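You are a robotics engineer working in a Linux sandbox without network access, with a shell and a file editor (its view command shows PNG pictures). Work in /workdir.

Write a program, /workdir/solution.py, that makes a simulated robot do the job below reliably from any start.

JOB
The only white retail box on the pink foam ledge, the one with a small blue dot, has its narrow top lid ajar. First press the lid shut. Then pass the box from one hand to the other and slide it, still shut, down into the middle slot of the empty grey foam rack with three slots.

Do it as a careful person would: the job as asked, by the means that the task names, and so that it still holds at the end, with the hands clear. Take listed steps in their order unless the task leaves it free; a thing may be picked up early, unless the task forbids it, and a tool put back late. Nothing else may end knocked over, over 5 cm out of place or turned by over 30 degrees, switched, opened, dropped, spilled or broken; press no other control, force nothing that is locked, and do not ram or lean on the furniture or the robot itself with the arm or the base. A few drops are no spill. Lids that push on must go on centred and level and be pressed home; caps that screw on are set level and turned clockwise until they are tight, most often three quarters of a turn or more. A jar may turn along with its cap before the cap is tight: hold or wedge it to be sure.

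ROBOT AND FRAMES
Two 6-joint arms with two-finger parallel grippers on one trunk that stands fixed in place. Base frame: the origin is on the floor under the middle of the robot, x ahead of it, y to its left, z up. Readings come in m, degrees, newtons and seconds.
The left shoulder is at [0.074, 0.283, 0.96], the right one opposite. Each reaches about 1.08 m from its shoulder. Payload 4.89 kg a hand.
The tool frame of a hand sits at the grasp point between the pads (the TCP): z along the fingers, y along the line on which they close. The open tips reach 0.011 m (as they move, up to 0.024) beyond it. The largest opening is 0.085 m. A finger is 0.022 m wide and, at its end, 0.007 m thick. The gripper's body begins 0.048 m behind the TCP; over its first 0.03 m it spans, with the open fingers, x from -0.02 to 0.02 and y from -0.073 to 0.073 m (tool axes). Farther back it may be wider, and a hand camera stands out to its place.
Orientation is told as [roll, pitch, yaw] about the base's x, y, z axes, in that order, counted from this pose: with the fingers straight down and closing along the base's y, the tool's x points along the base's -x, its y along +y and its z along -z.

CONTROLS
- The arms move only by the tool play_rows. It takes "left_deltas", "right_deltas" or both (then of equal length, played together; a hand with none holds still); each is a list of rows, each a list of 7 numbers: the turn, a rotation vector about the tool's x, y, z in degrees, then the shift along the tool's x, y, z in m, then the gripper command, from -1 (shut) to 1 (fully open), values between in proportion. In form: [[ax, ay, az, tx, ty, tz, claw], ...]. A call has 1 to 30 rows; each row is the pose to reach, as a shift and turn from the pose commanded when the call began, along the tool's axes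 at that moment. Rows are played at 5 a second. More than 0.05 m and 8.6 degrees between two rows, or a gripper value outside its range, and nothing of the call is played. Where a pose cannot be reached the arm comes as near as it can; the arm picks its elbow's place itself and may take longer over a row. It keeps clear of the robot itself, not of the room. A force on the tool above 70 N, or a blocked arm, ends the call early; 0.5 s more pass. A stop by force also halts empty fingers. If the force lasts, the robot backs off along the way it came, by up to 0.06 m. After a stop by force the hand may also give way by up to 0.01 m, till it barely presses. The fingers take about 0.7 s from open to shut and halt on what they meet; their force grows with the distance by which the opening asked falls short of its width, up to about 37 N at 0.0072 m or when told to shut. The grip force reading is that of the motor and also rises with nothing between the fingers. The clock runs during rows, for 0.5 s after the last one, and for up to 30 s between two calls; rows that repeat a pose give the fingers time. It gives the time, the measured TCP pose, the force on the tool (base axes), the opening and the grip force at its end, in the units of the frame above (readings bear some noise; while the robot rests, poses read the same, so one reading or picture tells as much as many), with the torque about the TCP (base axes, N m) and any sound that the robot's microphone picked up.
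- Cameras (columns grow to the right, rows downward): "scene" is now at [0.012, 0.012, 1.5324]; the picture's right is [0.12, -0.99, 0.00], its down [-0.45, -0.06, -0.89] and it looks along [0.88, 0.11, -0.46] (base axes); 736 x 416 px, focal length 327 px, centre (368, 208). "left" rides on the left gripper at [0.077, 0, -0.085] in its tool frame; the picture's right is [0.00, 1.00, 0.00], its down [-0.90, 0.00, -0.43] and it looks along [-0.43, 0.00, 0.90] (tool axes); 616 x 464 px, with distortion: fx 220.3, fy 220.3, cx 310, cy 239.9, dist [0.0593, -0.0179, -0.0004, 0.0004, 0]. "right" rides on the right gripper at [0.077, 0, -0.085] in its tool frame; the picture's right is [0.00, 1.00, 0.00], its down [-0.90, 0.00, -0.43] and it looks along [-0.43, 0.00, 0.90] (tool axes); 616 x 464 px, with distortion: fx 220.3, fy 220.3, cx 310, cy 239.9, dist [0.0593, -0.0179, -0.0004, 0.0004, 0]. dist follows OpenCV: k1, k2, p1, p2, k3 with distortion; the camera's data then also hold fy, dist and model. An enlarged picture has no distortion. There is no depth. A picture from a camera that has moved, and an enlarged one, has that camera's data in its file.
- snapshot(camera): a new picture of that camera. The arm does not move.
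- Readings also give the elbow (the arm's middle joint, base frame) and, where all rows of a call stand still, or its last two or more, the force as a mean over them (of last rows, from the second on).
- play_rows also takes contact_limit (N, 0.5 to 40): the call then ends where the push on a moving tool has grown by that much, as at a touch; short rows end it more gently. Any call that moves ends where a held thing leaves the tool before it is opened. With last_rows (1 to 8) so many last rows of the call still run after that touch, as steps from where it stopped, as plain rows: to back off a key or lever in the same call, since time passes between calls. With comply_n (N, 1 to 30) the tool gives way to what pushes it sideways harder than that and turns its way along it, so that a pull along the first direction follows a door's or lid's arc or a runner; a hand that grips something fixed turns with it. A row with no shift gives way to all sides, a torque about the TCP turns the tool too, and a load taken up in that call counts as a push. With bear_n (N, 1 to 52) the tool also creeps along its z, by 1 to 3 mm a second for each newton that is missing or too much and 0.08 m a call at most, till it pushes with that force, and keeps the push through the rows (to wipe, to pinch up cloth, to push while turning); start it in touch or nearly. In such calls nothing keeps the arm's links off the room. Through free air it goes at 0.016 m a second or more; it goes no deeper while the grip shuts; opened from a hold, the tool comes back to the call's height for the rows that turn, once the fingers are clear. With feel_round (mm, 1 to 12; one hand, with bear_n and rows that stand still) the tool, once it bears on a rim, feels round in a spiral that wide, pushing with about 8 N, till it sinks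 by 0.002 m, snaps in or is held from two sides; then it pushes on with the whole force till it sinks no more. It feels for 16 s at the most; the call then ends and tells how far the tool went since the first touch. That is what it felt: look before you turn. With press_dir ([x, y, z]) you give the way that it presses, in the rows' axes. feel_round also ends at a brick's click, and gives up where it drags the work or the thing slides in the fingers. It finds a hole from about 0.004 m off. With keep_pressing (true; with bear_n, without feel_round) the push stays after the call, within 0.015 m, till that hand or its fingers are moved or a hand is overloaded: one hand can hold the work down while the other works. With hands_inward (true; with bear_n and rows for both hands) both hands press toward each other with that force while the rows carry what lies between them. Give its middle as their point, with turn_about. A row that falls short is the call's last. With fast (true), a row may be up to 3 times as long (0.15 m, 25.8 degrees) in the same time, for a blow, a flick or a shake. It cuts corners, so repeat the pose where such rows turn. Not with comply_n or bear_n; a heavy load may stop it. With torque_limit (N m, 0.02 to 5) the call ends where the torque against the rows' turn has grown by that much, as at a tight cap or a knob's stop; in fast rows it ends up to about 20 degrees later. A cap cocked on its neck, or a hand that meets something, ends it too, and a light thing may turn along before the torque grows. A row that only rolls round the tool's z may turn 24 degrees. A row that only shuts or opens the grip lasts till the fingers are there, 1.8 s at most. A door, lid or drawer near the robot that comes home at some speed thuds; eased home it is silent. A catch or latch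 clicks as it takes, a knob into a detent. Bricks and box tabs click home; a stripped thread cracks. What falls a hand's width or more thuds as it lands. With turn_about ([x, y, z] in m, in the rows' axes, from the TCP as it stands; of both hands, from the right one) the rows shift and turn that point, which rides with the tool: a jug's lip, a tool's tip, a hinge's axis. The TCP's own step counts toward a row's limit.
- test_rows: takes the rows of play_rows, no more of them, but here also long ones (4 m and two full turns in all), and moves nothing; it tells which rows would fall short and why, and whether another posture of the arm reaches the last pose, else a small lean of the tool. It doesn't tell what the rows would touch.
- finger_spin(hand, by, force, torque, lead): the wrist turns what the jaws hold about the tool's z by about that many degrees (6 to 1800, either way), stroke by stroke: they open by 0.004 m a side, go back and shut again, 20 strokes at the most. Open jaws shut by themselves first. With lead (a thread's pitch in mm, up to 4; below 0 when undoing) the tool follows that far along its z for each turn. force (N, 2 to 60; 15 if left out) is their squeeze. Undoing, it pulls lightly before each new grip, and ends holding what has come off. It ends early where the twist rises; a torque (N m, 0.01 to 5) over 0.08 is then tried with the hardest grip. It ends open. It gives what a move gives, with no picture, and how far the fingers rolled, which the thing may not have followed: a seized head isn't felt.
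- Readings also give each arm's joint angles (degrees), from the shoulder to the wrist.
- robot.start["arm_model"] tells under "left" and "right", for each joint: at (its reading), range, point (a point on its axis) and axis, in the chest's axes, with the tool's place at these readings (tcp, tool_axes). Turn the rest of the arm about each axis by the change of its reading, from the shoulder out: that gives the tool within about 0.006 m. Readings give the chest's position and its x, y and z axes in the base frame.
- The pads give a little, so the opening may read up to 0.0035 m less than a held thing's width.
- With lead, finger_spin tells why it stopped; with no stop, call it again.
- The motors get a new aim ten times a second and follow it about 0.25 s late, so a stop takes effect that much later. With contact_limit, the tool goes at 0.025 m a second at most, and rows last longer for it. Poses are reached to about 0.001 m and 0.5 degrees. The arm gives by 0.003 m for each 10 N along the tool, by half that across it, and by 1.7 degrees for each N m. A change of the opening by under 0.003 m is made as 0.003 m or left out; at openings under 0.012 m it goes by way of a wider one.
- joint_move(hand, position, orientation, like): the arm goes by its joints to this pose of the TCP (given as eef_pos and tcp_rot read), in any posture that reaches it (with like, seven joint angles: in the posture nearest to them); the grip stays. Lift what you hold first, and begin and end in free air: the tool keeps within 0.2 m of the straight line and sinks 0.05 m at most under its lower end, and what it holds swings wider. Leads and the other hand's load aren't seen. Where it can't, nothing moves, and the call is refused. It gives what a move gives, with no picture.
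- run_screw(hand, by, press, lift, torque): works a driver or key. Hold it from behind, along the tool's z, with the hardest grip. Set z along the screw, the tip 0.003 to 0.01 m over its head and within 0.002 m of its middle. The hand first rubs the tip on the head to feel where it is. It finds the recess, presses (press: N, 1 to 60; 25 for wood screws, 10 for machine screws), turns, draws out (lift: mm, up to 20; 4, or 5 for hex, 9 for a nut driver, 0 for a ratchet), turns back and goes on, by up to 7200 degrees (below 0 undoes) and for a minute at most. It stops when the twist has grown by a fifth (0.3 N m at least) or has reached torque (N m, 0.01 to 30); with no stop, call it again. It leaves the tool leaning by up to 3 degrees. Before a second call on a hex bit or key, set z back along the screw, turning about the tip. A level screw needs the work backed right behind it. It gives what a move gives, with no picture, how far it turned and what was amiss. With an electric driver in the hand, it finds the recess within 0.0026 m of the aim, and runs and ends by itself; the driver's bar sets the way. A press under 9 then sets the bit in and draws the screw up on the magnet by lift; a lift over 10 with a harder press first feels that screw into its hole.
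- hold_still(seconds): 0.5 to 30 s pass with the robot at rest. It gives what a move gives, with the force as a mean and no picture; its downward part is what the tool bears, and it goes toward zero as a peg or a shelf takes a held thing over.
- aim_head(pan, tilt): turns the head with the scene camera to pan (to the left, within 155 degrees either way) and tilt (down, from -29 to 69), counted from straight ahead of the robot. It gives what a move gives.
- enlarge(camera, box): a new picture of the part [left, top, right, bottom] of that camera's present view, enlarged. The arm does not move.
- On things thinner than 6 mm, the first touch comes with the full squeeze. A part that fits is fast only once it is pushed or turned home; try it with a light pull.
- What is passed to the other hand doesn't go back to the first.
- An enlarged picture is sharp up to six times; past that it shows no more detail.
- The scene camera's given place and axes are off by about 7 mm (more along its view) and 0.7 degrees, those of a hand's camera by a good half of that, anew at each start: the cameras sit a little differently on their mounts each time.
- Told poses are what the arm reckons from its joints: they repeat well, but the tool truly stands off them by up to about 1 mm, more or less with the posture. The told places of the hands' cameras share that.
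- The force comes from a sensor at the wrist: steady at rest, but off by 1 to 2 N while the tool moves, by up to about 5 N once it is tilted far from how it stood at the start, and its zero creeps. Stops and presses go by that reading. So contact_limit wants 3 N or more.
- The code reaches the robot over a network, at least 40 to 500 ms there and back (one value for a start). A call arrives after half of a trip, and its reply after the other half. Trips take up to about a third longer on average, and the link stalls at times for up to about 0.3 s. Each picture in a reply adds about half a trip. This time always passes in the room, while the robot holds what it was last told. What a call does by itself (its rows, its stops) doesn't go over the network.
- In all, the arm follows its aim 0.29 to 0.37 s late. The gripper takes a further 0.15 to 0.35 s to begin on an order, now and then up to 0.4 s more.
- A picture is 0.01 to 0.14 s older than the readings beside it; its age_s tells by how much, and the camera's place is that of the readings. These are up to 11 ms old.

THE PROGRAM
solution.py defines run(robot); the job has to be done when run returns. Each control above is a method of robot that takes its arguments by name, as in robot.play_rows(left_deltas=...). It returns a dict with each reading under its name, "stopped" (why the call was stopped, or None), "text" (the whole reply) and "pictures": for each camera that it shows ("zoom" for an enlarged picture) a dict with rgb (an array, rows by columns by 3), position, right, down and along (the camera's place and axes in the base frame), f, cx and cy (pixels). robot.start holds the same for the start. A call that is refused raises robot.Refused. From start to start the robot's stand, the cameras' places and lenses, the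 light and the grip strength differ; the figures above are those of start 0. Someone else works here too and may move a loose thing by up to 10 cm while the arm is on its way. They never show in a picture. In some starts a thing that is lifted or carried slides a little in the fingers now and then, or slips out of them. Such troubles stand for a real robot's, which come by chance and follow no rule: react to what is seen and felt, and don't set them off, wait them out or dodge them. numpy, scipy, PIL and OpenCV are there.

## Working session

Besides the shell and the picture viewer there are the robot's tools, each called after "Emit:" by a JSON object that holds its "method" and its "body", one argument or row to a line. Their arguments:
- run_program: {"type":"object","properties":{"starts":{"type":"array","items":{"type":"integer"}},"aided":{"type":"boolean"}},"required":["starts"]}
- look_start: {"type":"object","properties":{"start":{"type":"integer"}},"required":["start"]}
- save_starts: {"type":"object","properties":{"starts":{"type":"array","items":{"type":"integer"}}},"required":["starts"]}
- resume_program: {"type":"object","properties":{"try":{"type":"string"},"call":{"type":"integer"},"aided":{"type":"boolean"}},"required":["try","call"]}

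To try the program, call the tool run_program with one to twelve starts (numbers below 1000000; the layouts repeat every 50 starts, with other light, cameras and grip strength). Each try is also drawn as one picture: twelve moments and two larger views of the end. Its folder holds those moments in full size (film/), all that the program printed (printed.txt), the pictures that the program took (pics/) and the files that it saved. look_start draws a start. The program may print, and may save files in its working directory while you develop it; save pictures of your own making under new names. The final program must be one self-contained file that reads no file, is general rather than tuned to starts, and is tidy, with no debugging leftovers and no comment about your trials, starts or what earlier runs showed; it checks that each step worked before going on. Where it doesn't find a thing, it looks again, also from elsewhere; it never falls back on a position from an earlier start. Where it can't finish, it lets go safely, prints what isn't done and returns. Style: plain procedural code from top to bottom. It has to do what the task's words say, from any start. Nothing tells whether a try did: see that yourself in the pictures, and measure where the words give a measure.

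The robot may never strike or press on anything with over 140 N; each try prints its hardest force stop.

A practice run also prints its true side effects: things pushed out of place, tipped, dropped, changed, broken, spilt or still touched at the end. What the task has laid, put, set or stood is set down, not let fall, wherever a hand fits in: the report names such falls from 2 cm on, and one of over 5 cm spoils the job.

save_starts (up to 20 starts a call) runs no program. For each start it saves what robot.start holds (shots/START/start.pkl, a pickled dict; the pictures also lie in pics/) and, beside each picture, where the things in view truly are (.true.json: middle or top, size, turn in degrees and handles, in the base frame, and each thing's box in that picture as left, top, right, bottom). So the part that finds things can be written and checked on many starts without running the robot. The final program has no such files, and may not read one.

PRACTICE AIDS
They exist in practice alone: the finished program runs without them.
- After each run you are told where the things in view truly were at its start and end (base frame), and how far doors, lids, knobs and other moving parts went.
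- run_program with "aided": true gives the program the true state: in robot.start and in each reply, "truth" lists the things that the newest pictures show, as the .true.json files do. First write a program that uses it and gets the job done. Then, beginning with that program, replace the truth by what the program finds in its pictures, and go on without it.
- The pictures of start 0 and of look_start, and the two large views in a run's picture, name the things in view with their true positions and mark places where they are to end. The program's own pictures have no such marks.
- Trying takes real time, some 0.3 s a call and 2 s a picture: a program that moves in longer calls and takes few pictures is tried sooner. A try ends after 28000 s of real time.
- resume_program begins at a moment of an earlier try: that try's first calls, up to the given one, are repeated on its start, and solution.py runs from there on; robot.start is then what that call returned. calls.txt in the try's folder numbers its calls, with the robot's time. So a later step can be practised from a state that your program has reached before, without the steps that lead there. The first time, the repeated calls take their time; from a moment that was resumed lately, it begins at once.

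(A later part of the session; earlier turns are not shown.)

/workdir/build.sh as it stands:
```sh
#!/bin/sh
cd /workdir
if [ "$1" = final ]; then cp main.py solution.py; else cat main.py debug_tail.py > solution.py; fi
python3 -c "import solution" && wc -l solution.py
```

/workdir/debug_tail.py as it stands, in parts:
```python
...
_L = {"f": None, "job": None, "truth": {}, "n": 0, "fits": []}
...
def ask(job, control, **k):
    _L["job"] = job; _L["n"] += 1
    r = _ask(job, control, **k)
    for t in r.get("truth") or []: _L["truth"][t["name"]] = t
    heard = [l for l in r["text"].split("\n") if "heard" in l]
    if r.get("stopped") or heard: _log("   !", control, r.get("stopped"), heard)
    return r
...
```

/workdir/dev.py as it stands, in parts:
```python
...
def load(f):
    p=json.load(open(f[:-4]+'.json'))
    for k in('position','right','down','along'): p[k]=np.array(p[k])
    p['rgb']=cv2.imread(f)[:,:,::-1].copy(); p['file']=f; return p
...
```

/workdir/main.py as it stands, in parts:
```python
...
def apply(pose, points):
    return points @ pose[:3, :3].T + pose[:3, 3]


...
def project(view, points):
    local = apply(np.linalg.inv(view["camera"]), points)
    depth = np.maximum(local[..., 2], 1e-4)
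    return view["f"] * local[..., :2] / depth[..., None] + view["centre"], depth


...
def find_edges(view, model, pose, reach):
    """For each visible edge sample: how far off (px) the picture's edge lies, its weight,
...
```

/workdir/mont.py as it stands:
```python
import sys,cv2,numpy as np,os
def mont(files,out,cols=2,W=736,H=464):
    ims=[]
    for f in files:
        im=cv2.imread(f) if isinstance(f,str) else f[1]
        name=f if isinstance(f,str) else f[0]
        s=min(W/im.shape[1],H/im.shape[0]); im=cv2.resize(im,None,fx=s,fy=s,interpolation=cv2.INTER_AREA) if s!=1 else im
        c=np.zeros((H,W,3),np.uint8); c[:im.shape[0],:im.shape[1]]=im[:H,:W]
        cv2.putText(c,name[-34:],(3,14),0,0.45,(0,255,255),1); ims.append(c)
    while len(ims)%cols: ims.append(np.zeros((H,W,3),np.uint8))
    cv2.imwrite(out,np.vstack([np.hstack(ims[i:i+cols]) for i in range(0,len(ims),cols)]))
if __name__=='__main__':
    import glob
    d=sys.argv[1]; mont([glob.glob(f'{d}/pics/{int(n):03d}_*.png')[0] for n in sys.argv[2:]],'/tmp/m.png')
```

```bash
cd /workdir && cat >> debug_tail.py <<'EOF'
def _overlay(views, model, pose, name):
    ims = []
    for view in views:
        im = np.clip(view["image"][:, :, ::-1], 0, 255).astype(np.uint8).copy()
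        for e in model["edges"]:
            o, w, J, sp = find_edges(view, dict(model, edges=e[None]), pose, 0.001)
            if len(o):
                u = project(view, apply(pose, e[0]))[0]
                cv2.circle(im, tuple(int(round(a)) for a in u), 1, (0, 255, 0) if w[0] > 0.2 and abs(o[0]) < 0.6 * sp[0] else (0, 0, 255), -1)
        c = np.zeros((464, 736, 3), np.uint8); c[:im.shape[0], :im.shape[1]] = im; ims.append(c)
    cv2.imwrite(name, np.vstack(ims))
import pickle as _pickle
_fit2 = fit_edges
_L["store"] = []
def fit_edges(views, model, guess, doubt, reach=0.008):
    p, s = _fit2(views, model, guess, doubt, reach)
    _L["store"].append({"n": _L["n"], "model": model["name"], "guess": guess, "doubt": doubt, "reach": reach, "pose": p, "share": s,
                        "views": [{k: v for k, v in view.items() if k != "image"} | {"solids": list(view["solids"])} for view in views]})
    return p, s
_view_of = view_of
def view_of(picture, *a):
    return dict(_view_of(picture, *a), n=_L["n"])
_run2 = run
def run(robot):
    try: _run2(robot)
    finally: _pickle.dump(_L["store"], open("fits.pkl", "wb"))
EOF
cat > rp.py <<'EOF'
"""replay stored fits: python3 rp.py runs/X n [model]"""
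import sys,pickle,glob,cv2,numpy as np, main as S
from dev import load
np.set_printoptions(precision=2,suppress=True,linewidth=200)
U=np.r_[1000,1000,1000,57.3,57.3,57.3]
def fits(d): return pickle.load(open(d+'/fits.pkl','rb'))
def views(d,f):
    out=[]
    for v in f['views']:
        p=load(glob.glob(f"{d}/pics/{v['n']:03d}_*.png")[0]); out.append(dict(v,image=S.view_of(p,np.zeros(6),[])['image']))
    return out
def model(f): return S.BOX if f['model']=='box' else S.RACK
def overlay(view,model,pose):
    im=np.clip(view["image"][:,:,::-1],0,255).astype(np.uint8).copy()
    for e in model["edges"]:
        o,w,J,sp=S.find_edges(view,dict(model,edges=e[None]),pose,0.001)
        if len(o):
            u=S.project(view,S.apply(pose,e[0]))[0]
            cv2.circle(im,tuple(int(round(a)) for a in u),1,(0,255,0) if w[0]>0.2 and abs(o[0])<0.6*sp[0] else (0,0,255),-1)
    return im
if __name__=='__main__':
    from mont import mont
    d=sys.argv[1]; F=fits(d); ims=[]
    for a in sys.argv[2:]:
        n,m=int(a.rstrip('br')),a[-1]
        groups={}
        for f in F:
            if f['n']==n and f['model'][0]==m: groups.setdefault(tuple(v['n'] for v in f['views']),[]).append(f)
        for g in groups.values():
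            f=max(g,key=lambda f:f['share'])
            ims+=[(f"{v['n']} {f['model']} {f['share']:.2f}",overlay(v,model(f),f['pose'])) for v in views(d,f)]
    mont(ims,'/tmp/m.png')
EOF
python3 - <<'EOF'
d=open('/workdir/debug_tail.py').read()
a=d.index('def _overlay'); b=d.index('import pickle as _pickle')
open('/workdir/debug_tail.py','w').write(d[:a]+d[b:])
EOF
./build.sh; ls runs/012_start2/pics | head -30; python3 mont.py runs/012_start2 25 21; sed -n '/LINE_UP/,$p' runs/012_start1/log.txt runs/012_start3/log.txt | grep -E 'rel|SLIDE|LINE|X' | cut -c1-215
```

```text
998 solution.py
000_left.json
000_left.png
000_right.json
000_right.png
000_scene.json
000_scene.png
005_scene.json
005_scene.png
006_scene.json
006_scene.png
007_zoom.json
007_zoom.png
009_scene.json
009_scene.png
010_scene.json
010_scene.png
011_zoom.json
011_zoom.png
013_scene.json
013_scene.png
014_zoom.json
014_zoom.png
018_right.json
018_right.png
019_zoom.json
019_zoom.png
023_right.json
023_right.png
024_zoom.json
024_zoom.png
 202.0 #179 LINE_UP ()
 206.7 #186   rel [0.5 1.8 76.8 | yaw 0.1 inpl -0.4 lean -0.7] feet [ 0.97  0.89 13.78  0.93  1.09 14.76] F [-0.4, 1.2, -0.3] TRUE [0.875, -0.05, 0.868] yaw -90.0 tilt 5 lid -0.0 [1.0, 0.9, 0.86, 0.94]
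 210.9 #194   rel [-0.6 -0.0 66.4 | yaw -0.1 inpl -0.6 lean 0.3] feet [0.11 0.4  2.92 0.13 0.2  4.92] F [-0.6, 0.4, -0.8] TRUE [0.872, -0.049, 0.858] yaw -90.0 tilt 4 lid -0.0 [1.0, 0.86, 0.94, 0.91]
 214.9 #202   rel [-0.2 0.4 65.8 | yaw -0.0 inpl 0.0 lean -0.7] feet [-0.21 -0.33  3.49 -0.19 -0.43  3.16] F [-0.2, 0.8, -0.6] TRUE [0.873, -0.05, 0.857] yaw -90.0 tilt 5 lid -0.0 [1.0, 0.9, 0.94, 0.89]
 214.9 #202 SLIDE_IN ()
 220.0 #210   rel [-0.2 1.0 57.9 | yaw 0.3 inpl 0.3 lean -2.0] feet [-0.45 -1.6  -3.8  -0.57 -0.83 -5.41] F [-0.6, 0.2, -0.6] TRUE [0.873, -0.05, 0.849] yaw -90.0 tilt 5 lid -0.0 [1.0, 0.93, 0.94, 0.89]
 225.3 #218   rel [0.6 1.9 46.0 | yaw 0.3 inpl 0.3 lean -2.4] feet [  0.46  -1.1  -15.54   0.31  -0.24 -17.29] F [-0.9, 0.4, -0.6] TRUE [0.873, -0.051, 0.838] yaw -90.0 tilt 5 lid -0.0 [1.0, 0.95, 0.91, 0.89]
 230.7 #226   rel [0.5 1.9 33.0 | yaw 0.3 inpl 0.1 lean -3.0] feet [  0.47  -1.79 -28.63   0.34  -0.95 -30.13] F [-1.4, 0.6, 0.0] TRUE [0.872, -0.051, 0.825] yaw -90.0 tilt 6 lid -0.0 [1.0, 0.97, 0.9, 0.89]
 100.5 #67  PASS_BOX ()
 100.5 #69  CLOSE_ON_BOX ('left',)
 133.8 #99  CLOSE_ON_BOX ('right',)
 163.2 #127 RACK_BOX ()
 194.9 #175 LINE_UP ()
 199.9 #182   rel [0.2 2.5 77.1 | yaw -0.2 inpl -0.2 lean -0.7] feet [ 0.32  2.02 14.51  0.42  1.34 14.66] F [-1.9, 0.6, -0.5] TRUE [0.876, -0.1, 0.868] yaw -90.0 tilt 4 lid -0.0 [1.0, 0.89, 0.85, 0.94]
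 204.2 #190   rel [-0.5 -1.9 65.6 | yaw 0.3 inpl -0.9 lean 0.5] feet [ 0.58 -1.77  1.65  0.42 -0.94  4.6 ] F [-1.8, 0.2, -0.2] TRUE [0.871, -0.1, 0.857] yaw -90.0 tilt 4 lid -0.0 [1.0, 0.9, 0.93, 0.88]
 208.6 #198   rel [0.4 0.9 66.5 | yaw -0.2 inpl 0.8 lean 0.0] feet [-0.49  1.28  5.13 -0.4   0.61  2.96] F [-2.1, 0.3, -0.2] TRUE [0.874, -0.101, 0.857] yaw -90.0 tilt 5 lid -0.0 [1.0, 0.91, 0.92, 0.86]
 212.7 #206   rel [-0.0 -0.6 66.4 | yaw 0.3 inpl -0.1 lean -1.7] feet [ 0.1  -2.87  4.24 -0.03 -2.    3.69] F [-1.8, 0.2, -0.7] TRUE [0.872, -0.1, 0.857] yaw -90.0 tilt 5 lid -0.0 [1.0, 0.9, 0.92, 0.89]
 217.1 #214   rel [0.6 0.2 66.9 | yaw -0.3 inpl 0.3 lean 0.6] feet [0.28 1.35 4.61 0.42 0.39 4.14] F [-1.7, 0.9, -0.6] TRUE [0.873, -0.101, 0.858] yaw -90.0 tilt 4 lid -0.0 [1.0, 0.91, 0.93, 0.86]
 221.2 #222   rel [-0.1 0.1 66.5 | yaw 0.2 inpl -0.4 lean -0.5] feet [ 0.39 -0.63  3.47  0.3  -0.08  4.48] F [-1.6, 0.1, -0.8] TRUE [0.873, -0.1, 0.857] yaw -90.0 tilt 5 lid -0.0 [1.0, 0.9, 0.93, 0.89]
 221.2 #222 SLIDE_IN ()
 226.4 #230   rel [-0.3 1.3 58.8 | yaw 0.3 inpl -0.3 lean -1.5] feet [ 0.08 -0.72 -3.75 -0.04  0.07 -3.62] F [-1.5, 0.3, -0.4] TRUE [0.873, -0.1, 0.85] yaw -90.0 tilt 5 lid -0.0 [1.0, 0.89, 0.92, 0.92]
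 232.0 #238   rel [0.5 0.9 45.8 | yaw 0.2 inpl -0.3 lean -1.4] feet [  0.82  -0.94 -16.76   0.72  -0.31 -16.59] F [-1.8, 0.3, -0.3] TRUE [0.872, -0.101, 0.837] yaw -90.0 tilt 5 lid -0.0 [1.0, 0.98, 0.9, 0.93]
 237.6 #246   rel [-0.2 1.2 33.6 | yaw 0.2 inpl 0.2 lean -1.8] feet [ -0.35  -1.14 -28.21  -0.45  -0.52 -29.57] F [-2.5, -1.0, 2.8] TRUE [0.872, -0.1, 0.824] yaw -90.0 tilt 5 lid -0.0 [1.0, 0.96, 0.9, 0.92]Traceback (most recent call last):
  File "/workdir/mont.py", line 14, in <module>
    d=sys.argv[1]; mont([glob.glob(f'{d}/pics/{int(n):03d}_*.png')[0] for n in sys.argv[2:]],'/tmp/m.png')
                         ~~~~~~~~~~~~~~~~~~~~~~~~~~~~~~~~~~~~~~~~~^^^
IndexError: list index out of range
```

View /tmp/m.png

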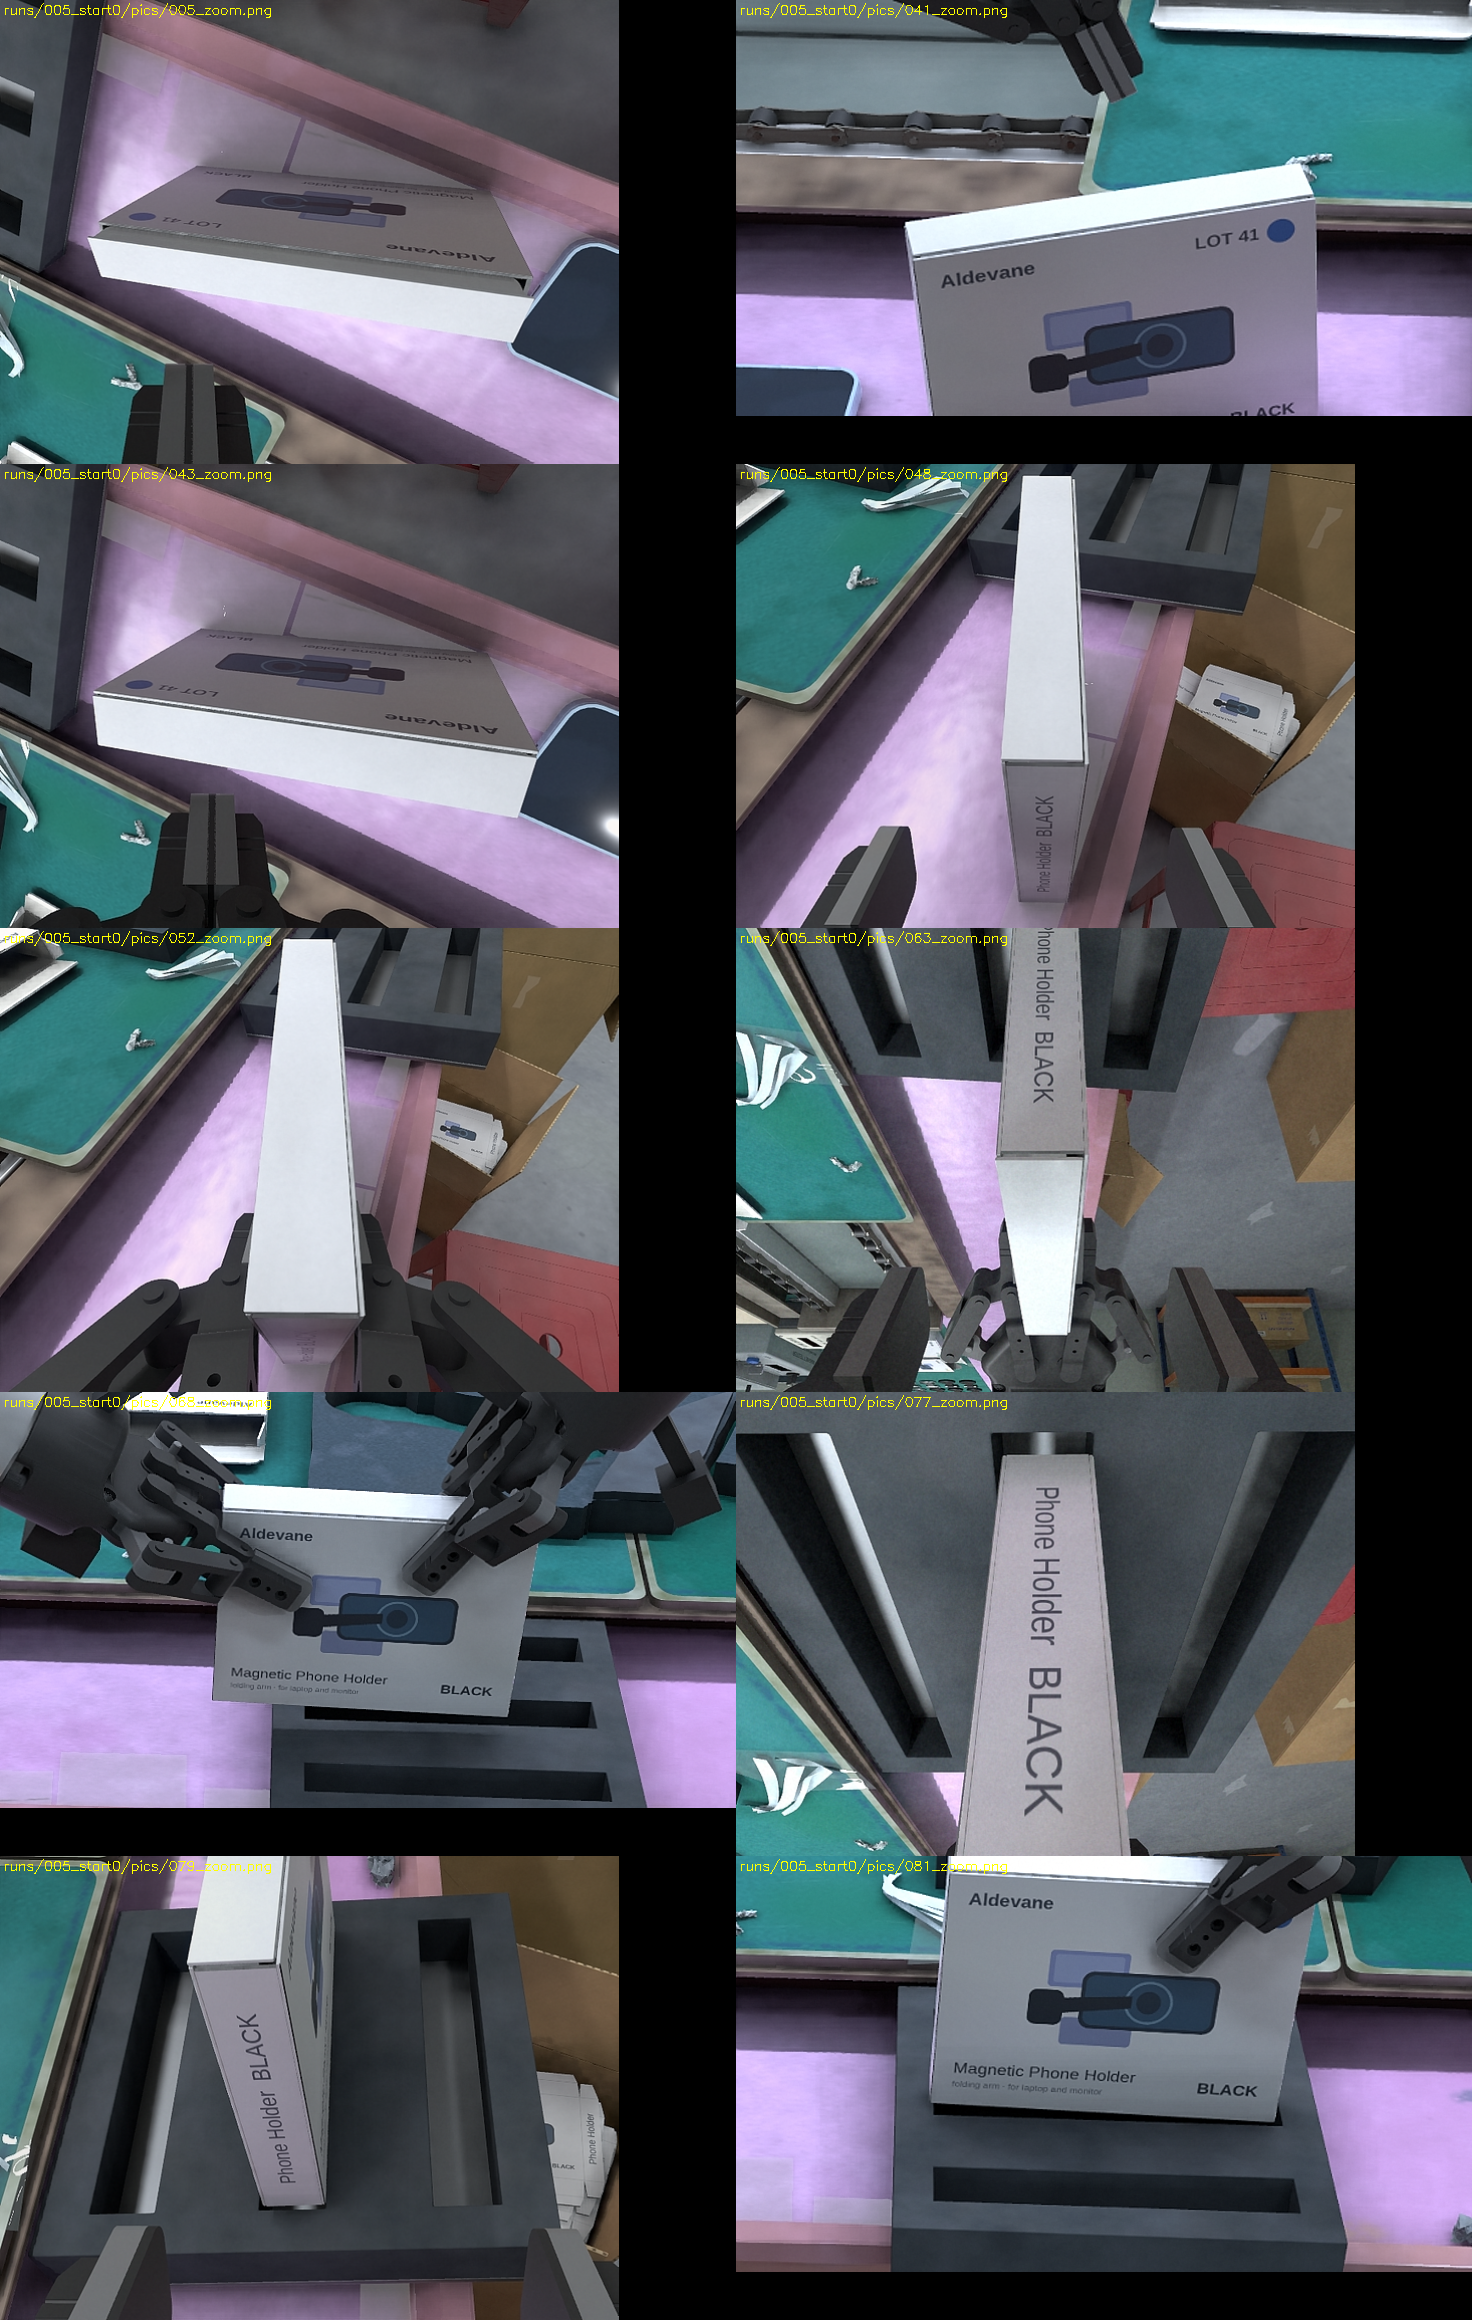

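```bash
cd /workdir && python3 - <<'EOF'
d=open('debug_tail.py').read()
d=d.replace('''    _L["job"] = job; _L["n"] += 1
''','''    _L["job"] = job; _L["n"] += 1; _L["z"] = _L.get("z", -1) + (control == "enlarge")
''').replace('n=_L["n"])','n=_L.get("z", -1))')
open('debug_tail.py','w').write(d)
r=open('rp.py').read()
r=r.replace('''load(glob.glob(f"{d}/pics/{v['n']:03d}_*.png")[0])''','''load(sorted(glob.glob(f"{d}/pics/*_zoom.png"),key=lambda s:int(s.split('/')[-1].split('_')[0]))[v['n']])''')
open('rp.py','w').write(r)
EOF
./build.sh
```

```text
998 solution.py
```

Emit:
{"method": "run_program", "body": {
  "starts": [1,2],
  "aided": true
}}

```text
start 1: the program ran to its end; ended at 264 s after 256 calls; force stops 0; side effects: none; picture: runs/013_start1/film.png
truly, at the start (base frame, m): blue-dot retail box lid middle [0.857, 0.208, 0.88], turned to 23.3 degrees (shut 0.0, open 110.0); blue-dot retail box middle [0.856, 0.208, 0.812], turned -72.0 degrees; middle rack slot top [0.865, -0.05, 0.762], turned -90.0 degrees; blue-dot retail box tuck tab middle [0.846, 0.205, 0.878], turned to 103.0 degrees (shut 90.0, open 22.0)
truly, at the end (base frame, m): blue-dot retail box lid middle [0.877, -0.051, 0.887], turned to -0.0 degrees (shut 0.0, open 110.0); blue-dot retail box middle [0.871, -0.051, 0.824], turned -90.0 degrees; middle rack slot top [0.865, -0.05, 0.762], turned -90.0 degrees; yellow film scrap middle [0.797, -0.457, 0.767], turned -90.0 degrees; yellow film scrap middle [0.802, -0.375, 0.765], turned -90.0 degrees
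truly, parts that move: blue-dot retail box lid turns from 0 (shut) to 110 (open) degrees: 23.3 at the start, -0 to 23.3 on the way, -0 at the end; blue-dot retail box tuck tab turns from 90 (shut) to 22 (open) degrees: 103 at the start, 87.9 to 103 on the way, 88.1 at the end; blue-dot retail box left dust flap turns from 0 (shut) to 90 (open) degrees: 13.4 at the start, 0.9 to 13.4 on the way, 0.9 at the end; first green pallet slides from 0 (shut) to 343 (open) mm: -0 at the start, -0 to -0 on the way, -0 at the end; pink-dot retail box left dust flap turns from 0 (shut) to 90 (open) degrees: 80 at the start, 80 to 80 on the way, 80 at the end; pink-dot retail box tuck tab turns from 90 (shut) to 22 (open) degrees: 16 at the start, 16 to 16 on the way, 16 at the end; blue-dot retail box right dust flap turns from 0 (shut) to 90 (open) degrees: 13.4 at the start, 0.8 to 13.4 on the way, 0.9 at the end; second green pallet slides from 0 (shut) to 343 (open) mm: 0 at the start, 0 to 0 on the way, 0 at the end
Done: the box was shut and passed on, and sits in the middle slot.

start 2: the program ran to its end; ended at 170 s after 135 calls; force stops 0; side effects: none; picture: runs/013_start2/film.png
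truly, at the start (base frame, m): blue-dot retail box lid middle [0.807, 0.158, 0.88], turned to 23.3 degrees (shut 0.0, open 110.0); blue-dot retail box middle [0.806, 0.158, 0.812], turned -72.0 degrees; middle rack slot top [0.815, -0.1, 0.762], turned -90.0 degrees; blue-dot retail box left dust flap middle [0.783, 0.227, 0.876], turned to 13.4 degrees (shut 0.0, open 90.0); grey tape ball middle [0.778, -0.289, 0.755], turned -90.0 degrees; foam box rack middle [0.816, -0.1, 0.775], turned -90.0 degrees; blue-dot retail box tuck tab middle [0.796, 0.155, 0.878], turned to 103.0 degrees (shut 90.0, open 22.0); mobile phone middle [0.806, 0.358, 0.754], turned -89.0 degrees; yellow film scrap middle [0.752, -0.425, 0.765], turned -90.0 degrees
truly, at the end (base frame, m): blue-dot retail box lid middle [0.807, 0.158, 0.88], turned to 23.3 degrees (shut 0.0, open 110.0); blue-dot retail box middle [0.806, 0.158, 0.812], turned -72.0 degrees; middle rack slot top [0.815, -0.1, 0.762], turned -90.0 degrees; blue-dot retail box left dust flap middle [0.783, 0.227, 0.876], turned to 13.4 degrees (shut 0.0, open 90.0); yellow film scrap middle [0.752, -0.425, 0.765], turned -90.0 degrees; yellow film scrap middle [0.747, -0.507, 0.767], turned -90.0 degrees; blue-dot retail box tuck tab middle [0.796, 0.155, 0.878], turned to 103.0 degrees (shut 90.0, open 22.0); grey tape ball middle [0.778, -0.289, 0.755], turned -90.0 degrees
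truly, parts that move: blue-dot retail box lid turns from 0 (shut) to 110 (open) degrees: 23.3 at the start, 23.3 to 23.3 on the way, 23.3 at the end; blue-dot retail box left dust flap turns from 0 (shut) to 90 (open) degrees: 13.4 at the start, 13.4 to 13.4 on the way, 13.4 at the end; blue-dot retail box tuck tab turns from 90 (shut) to 22 (open) degrees: 103 at the start, 103 to 103 on the way, 103 at the end; first green pallet slides from 0 (shut) to 343 (open) mm: -0 at the start, -0 to -0 on the way, -0 at the end; pink-dot retail box left dust flap turns from 0 (shut) to 90 (open) degrees: 80 at the start, 80 to 80 on the way, 80 at the end; blue-dot retail box right dust flap turns from 0 (shut) to 90 (open) degrees: 13.4 at the start, 13.4 to 13.4 on the way, 13.4 at the end; second green pallet slides from 0 (shut) to 343 (open) mm: 0 at the start, 0 to 0 on the way, 0 at the end
Trying to find the box and the rack: the right camera does not see the rack where it was
Trying to find the box and the rack: the right camera does not see the rack where it was
Trying to find the box and the rack: the right camera does not see the rack where it was
Trying to find the box and the rack: the right camera does not see the rack where it was
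Trying to find the box and the rack: the right camera does not see the rack where it was
Not done: find the box and the rack; press the lid shut; pass the box to the other hand; slide the box into the middle slot; leave the box shut, with the hands clear
```

```bash
cd /workdir && grep -E ' rel |SLIDE|LINE| X ' runs/013_start1/log.txt | cut -c1-215; grep -E 'sight' runs/013_start2/log.txt | head -5 | cut -c1-200; ls runs/013_start1/pics/*zoom.png | wc -l; python3 -c "
import rp; F=rp.fits('runs/013_start1'); print(max(v['n'] for f in F for v in f['views']))"
```

```text
 202.1 #179 LINE_UP ()
 206.9 #186   rel [-0.5 2.0 77.2 | yaw -0.2 inpl -0.2 lean -0.4] feet [-0.33  1.91 14.4  -0.23  1.25 14.94] F [-0.5, 0.7, -0.9] TRUE [0.875, -0.049, 0.868] yaw -90.0 tilt 4 lid -0.0 [1.0, 0.88, 0.9, 0.92]
 211.1 #194   rel [-0.5 -0.1 66.4 | yaw 0.1 inpl -0.5 lean 0.6] feet [0.14 0.47 3.02 0.09 0.78 4.85] F [-0.5, 0.1, -1.3] TRUE [0.872, -0.05, 0.858] yaw -90.0 tilt 4 lid -0.0 [1.0, 0.9, 0.97, 0.9]
 215.1 #202   rel [-0.4 -0.7 66.4 | yaw 0.4 inpl -0.6 lean 0.1] feet [ 0.33 -1.12  3.07  0.16 -0.04  4.78] F [0.3, 0.7, -1.1] TRUE [0.872, -0.049, 0.858] yaw -90.0 tilt 4 lid -0.0 [1.0, 0.9, 0.96, 0.9]
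 219.1 #210   rel [0.2 -0.0 66.5 | yaw -0.3 inpl -0.2 lean 0.1] feet [ 0.35  0.59  3.61  0.49 -0.36  4.3 ] F [0.2, 0.4, -0.5] TRUE [0.872, -0.05, 0.858] yaw -90.0 tilt 4 lid -0.0 [1.0, 0.89, 0.99, 0.93]
 223.2 #218   rel [0.2 -0.6 67.7 | yaw 0.1 inpl -0.3 lean 0.1] feet [ 0.57 -0.64  4.66  0.5  -0.24  5.65] F [-0.3, 0.5, -0.7] TRUE [0.872, -0.05, 0.859] yaw -90.0 tilt 4 lid -0.0 [1.0, 0.88, 0.98, 0.91]
 223.2 #218 SLIDE_IN ()
 228.2 #226   rel [-0.0 -0.9 59.8 | yaw 0.4 inpl -0.1 lean -1.1] feet [ 0.16 -2.66 -2.59 -0.04 -1.37 -2.81] F [0.1, 0.9, -0.5] TRUE [0.871, -0.05, 0.851] yaw -90.0 tilt 4 lid -0.0 [1.0, 0.87, 0.94, 0.89]
 233.6 #234   rel [-0.3 0.8 46.5 | yaw 0.5 inpl -0.0 lean -1.5] feet [ -0.11  -1.57 -15.75  -0.35  -0.01 -16.27] F [-1.3, 0.5, -0.4] TRUE [0.872, -0.05, 0.838] yaw -90.0 tilt 4 lid -0.0 [1.0, 0.93, 0.91, 0.89]
 239.2 #242   rel [0.4 1.1 33.3 | yaw 0.2 inpl 0.3 lean -2.0] feet [  0.19  -1.4  -28.34   0.08  -0.76 -29.99] F [-1.1, 1.1, 1.5] TRUE [0.871, -0.051, 0.824] yaw -90.0 tilt 5 lid -0.0 [1.0, 0.94, 0.9, 0.88]
  10.4 #13    sight scene [810.0 -88.7 785.2 | yaw -89.4 inpl 0.1 lean -5.3] [1.0, 1.0]
  17.0 #17    sight right [818.1 -103.8 791.6 | yaw -90.1 inpl 0.2 lean -4.7] [1.0, 0.25]
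  22.6 #21    sight right [819.0 -101.1 793.1 | yaw -90.3 inpl -0.3 lean -5.0] [1.0, 1.0]
  28.7 #25    X sight_rack the right camera does not see the rack where it was [0.67, 0.67]
  44.0 #40    sight scene [810.0 -88.7 785.2 | yaw -89.4 inpl 0.1 lean -5.3] [1.0, 1.0]
82
81
```

```bash
cd /workdir && python3 rp.py runs/013_start1 218r 218b 226b && cp /tmp/m.png /tmp/m1.png && python3 rp.py runs/013_start2 25r 21r
```

```text
(no output)
```

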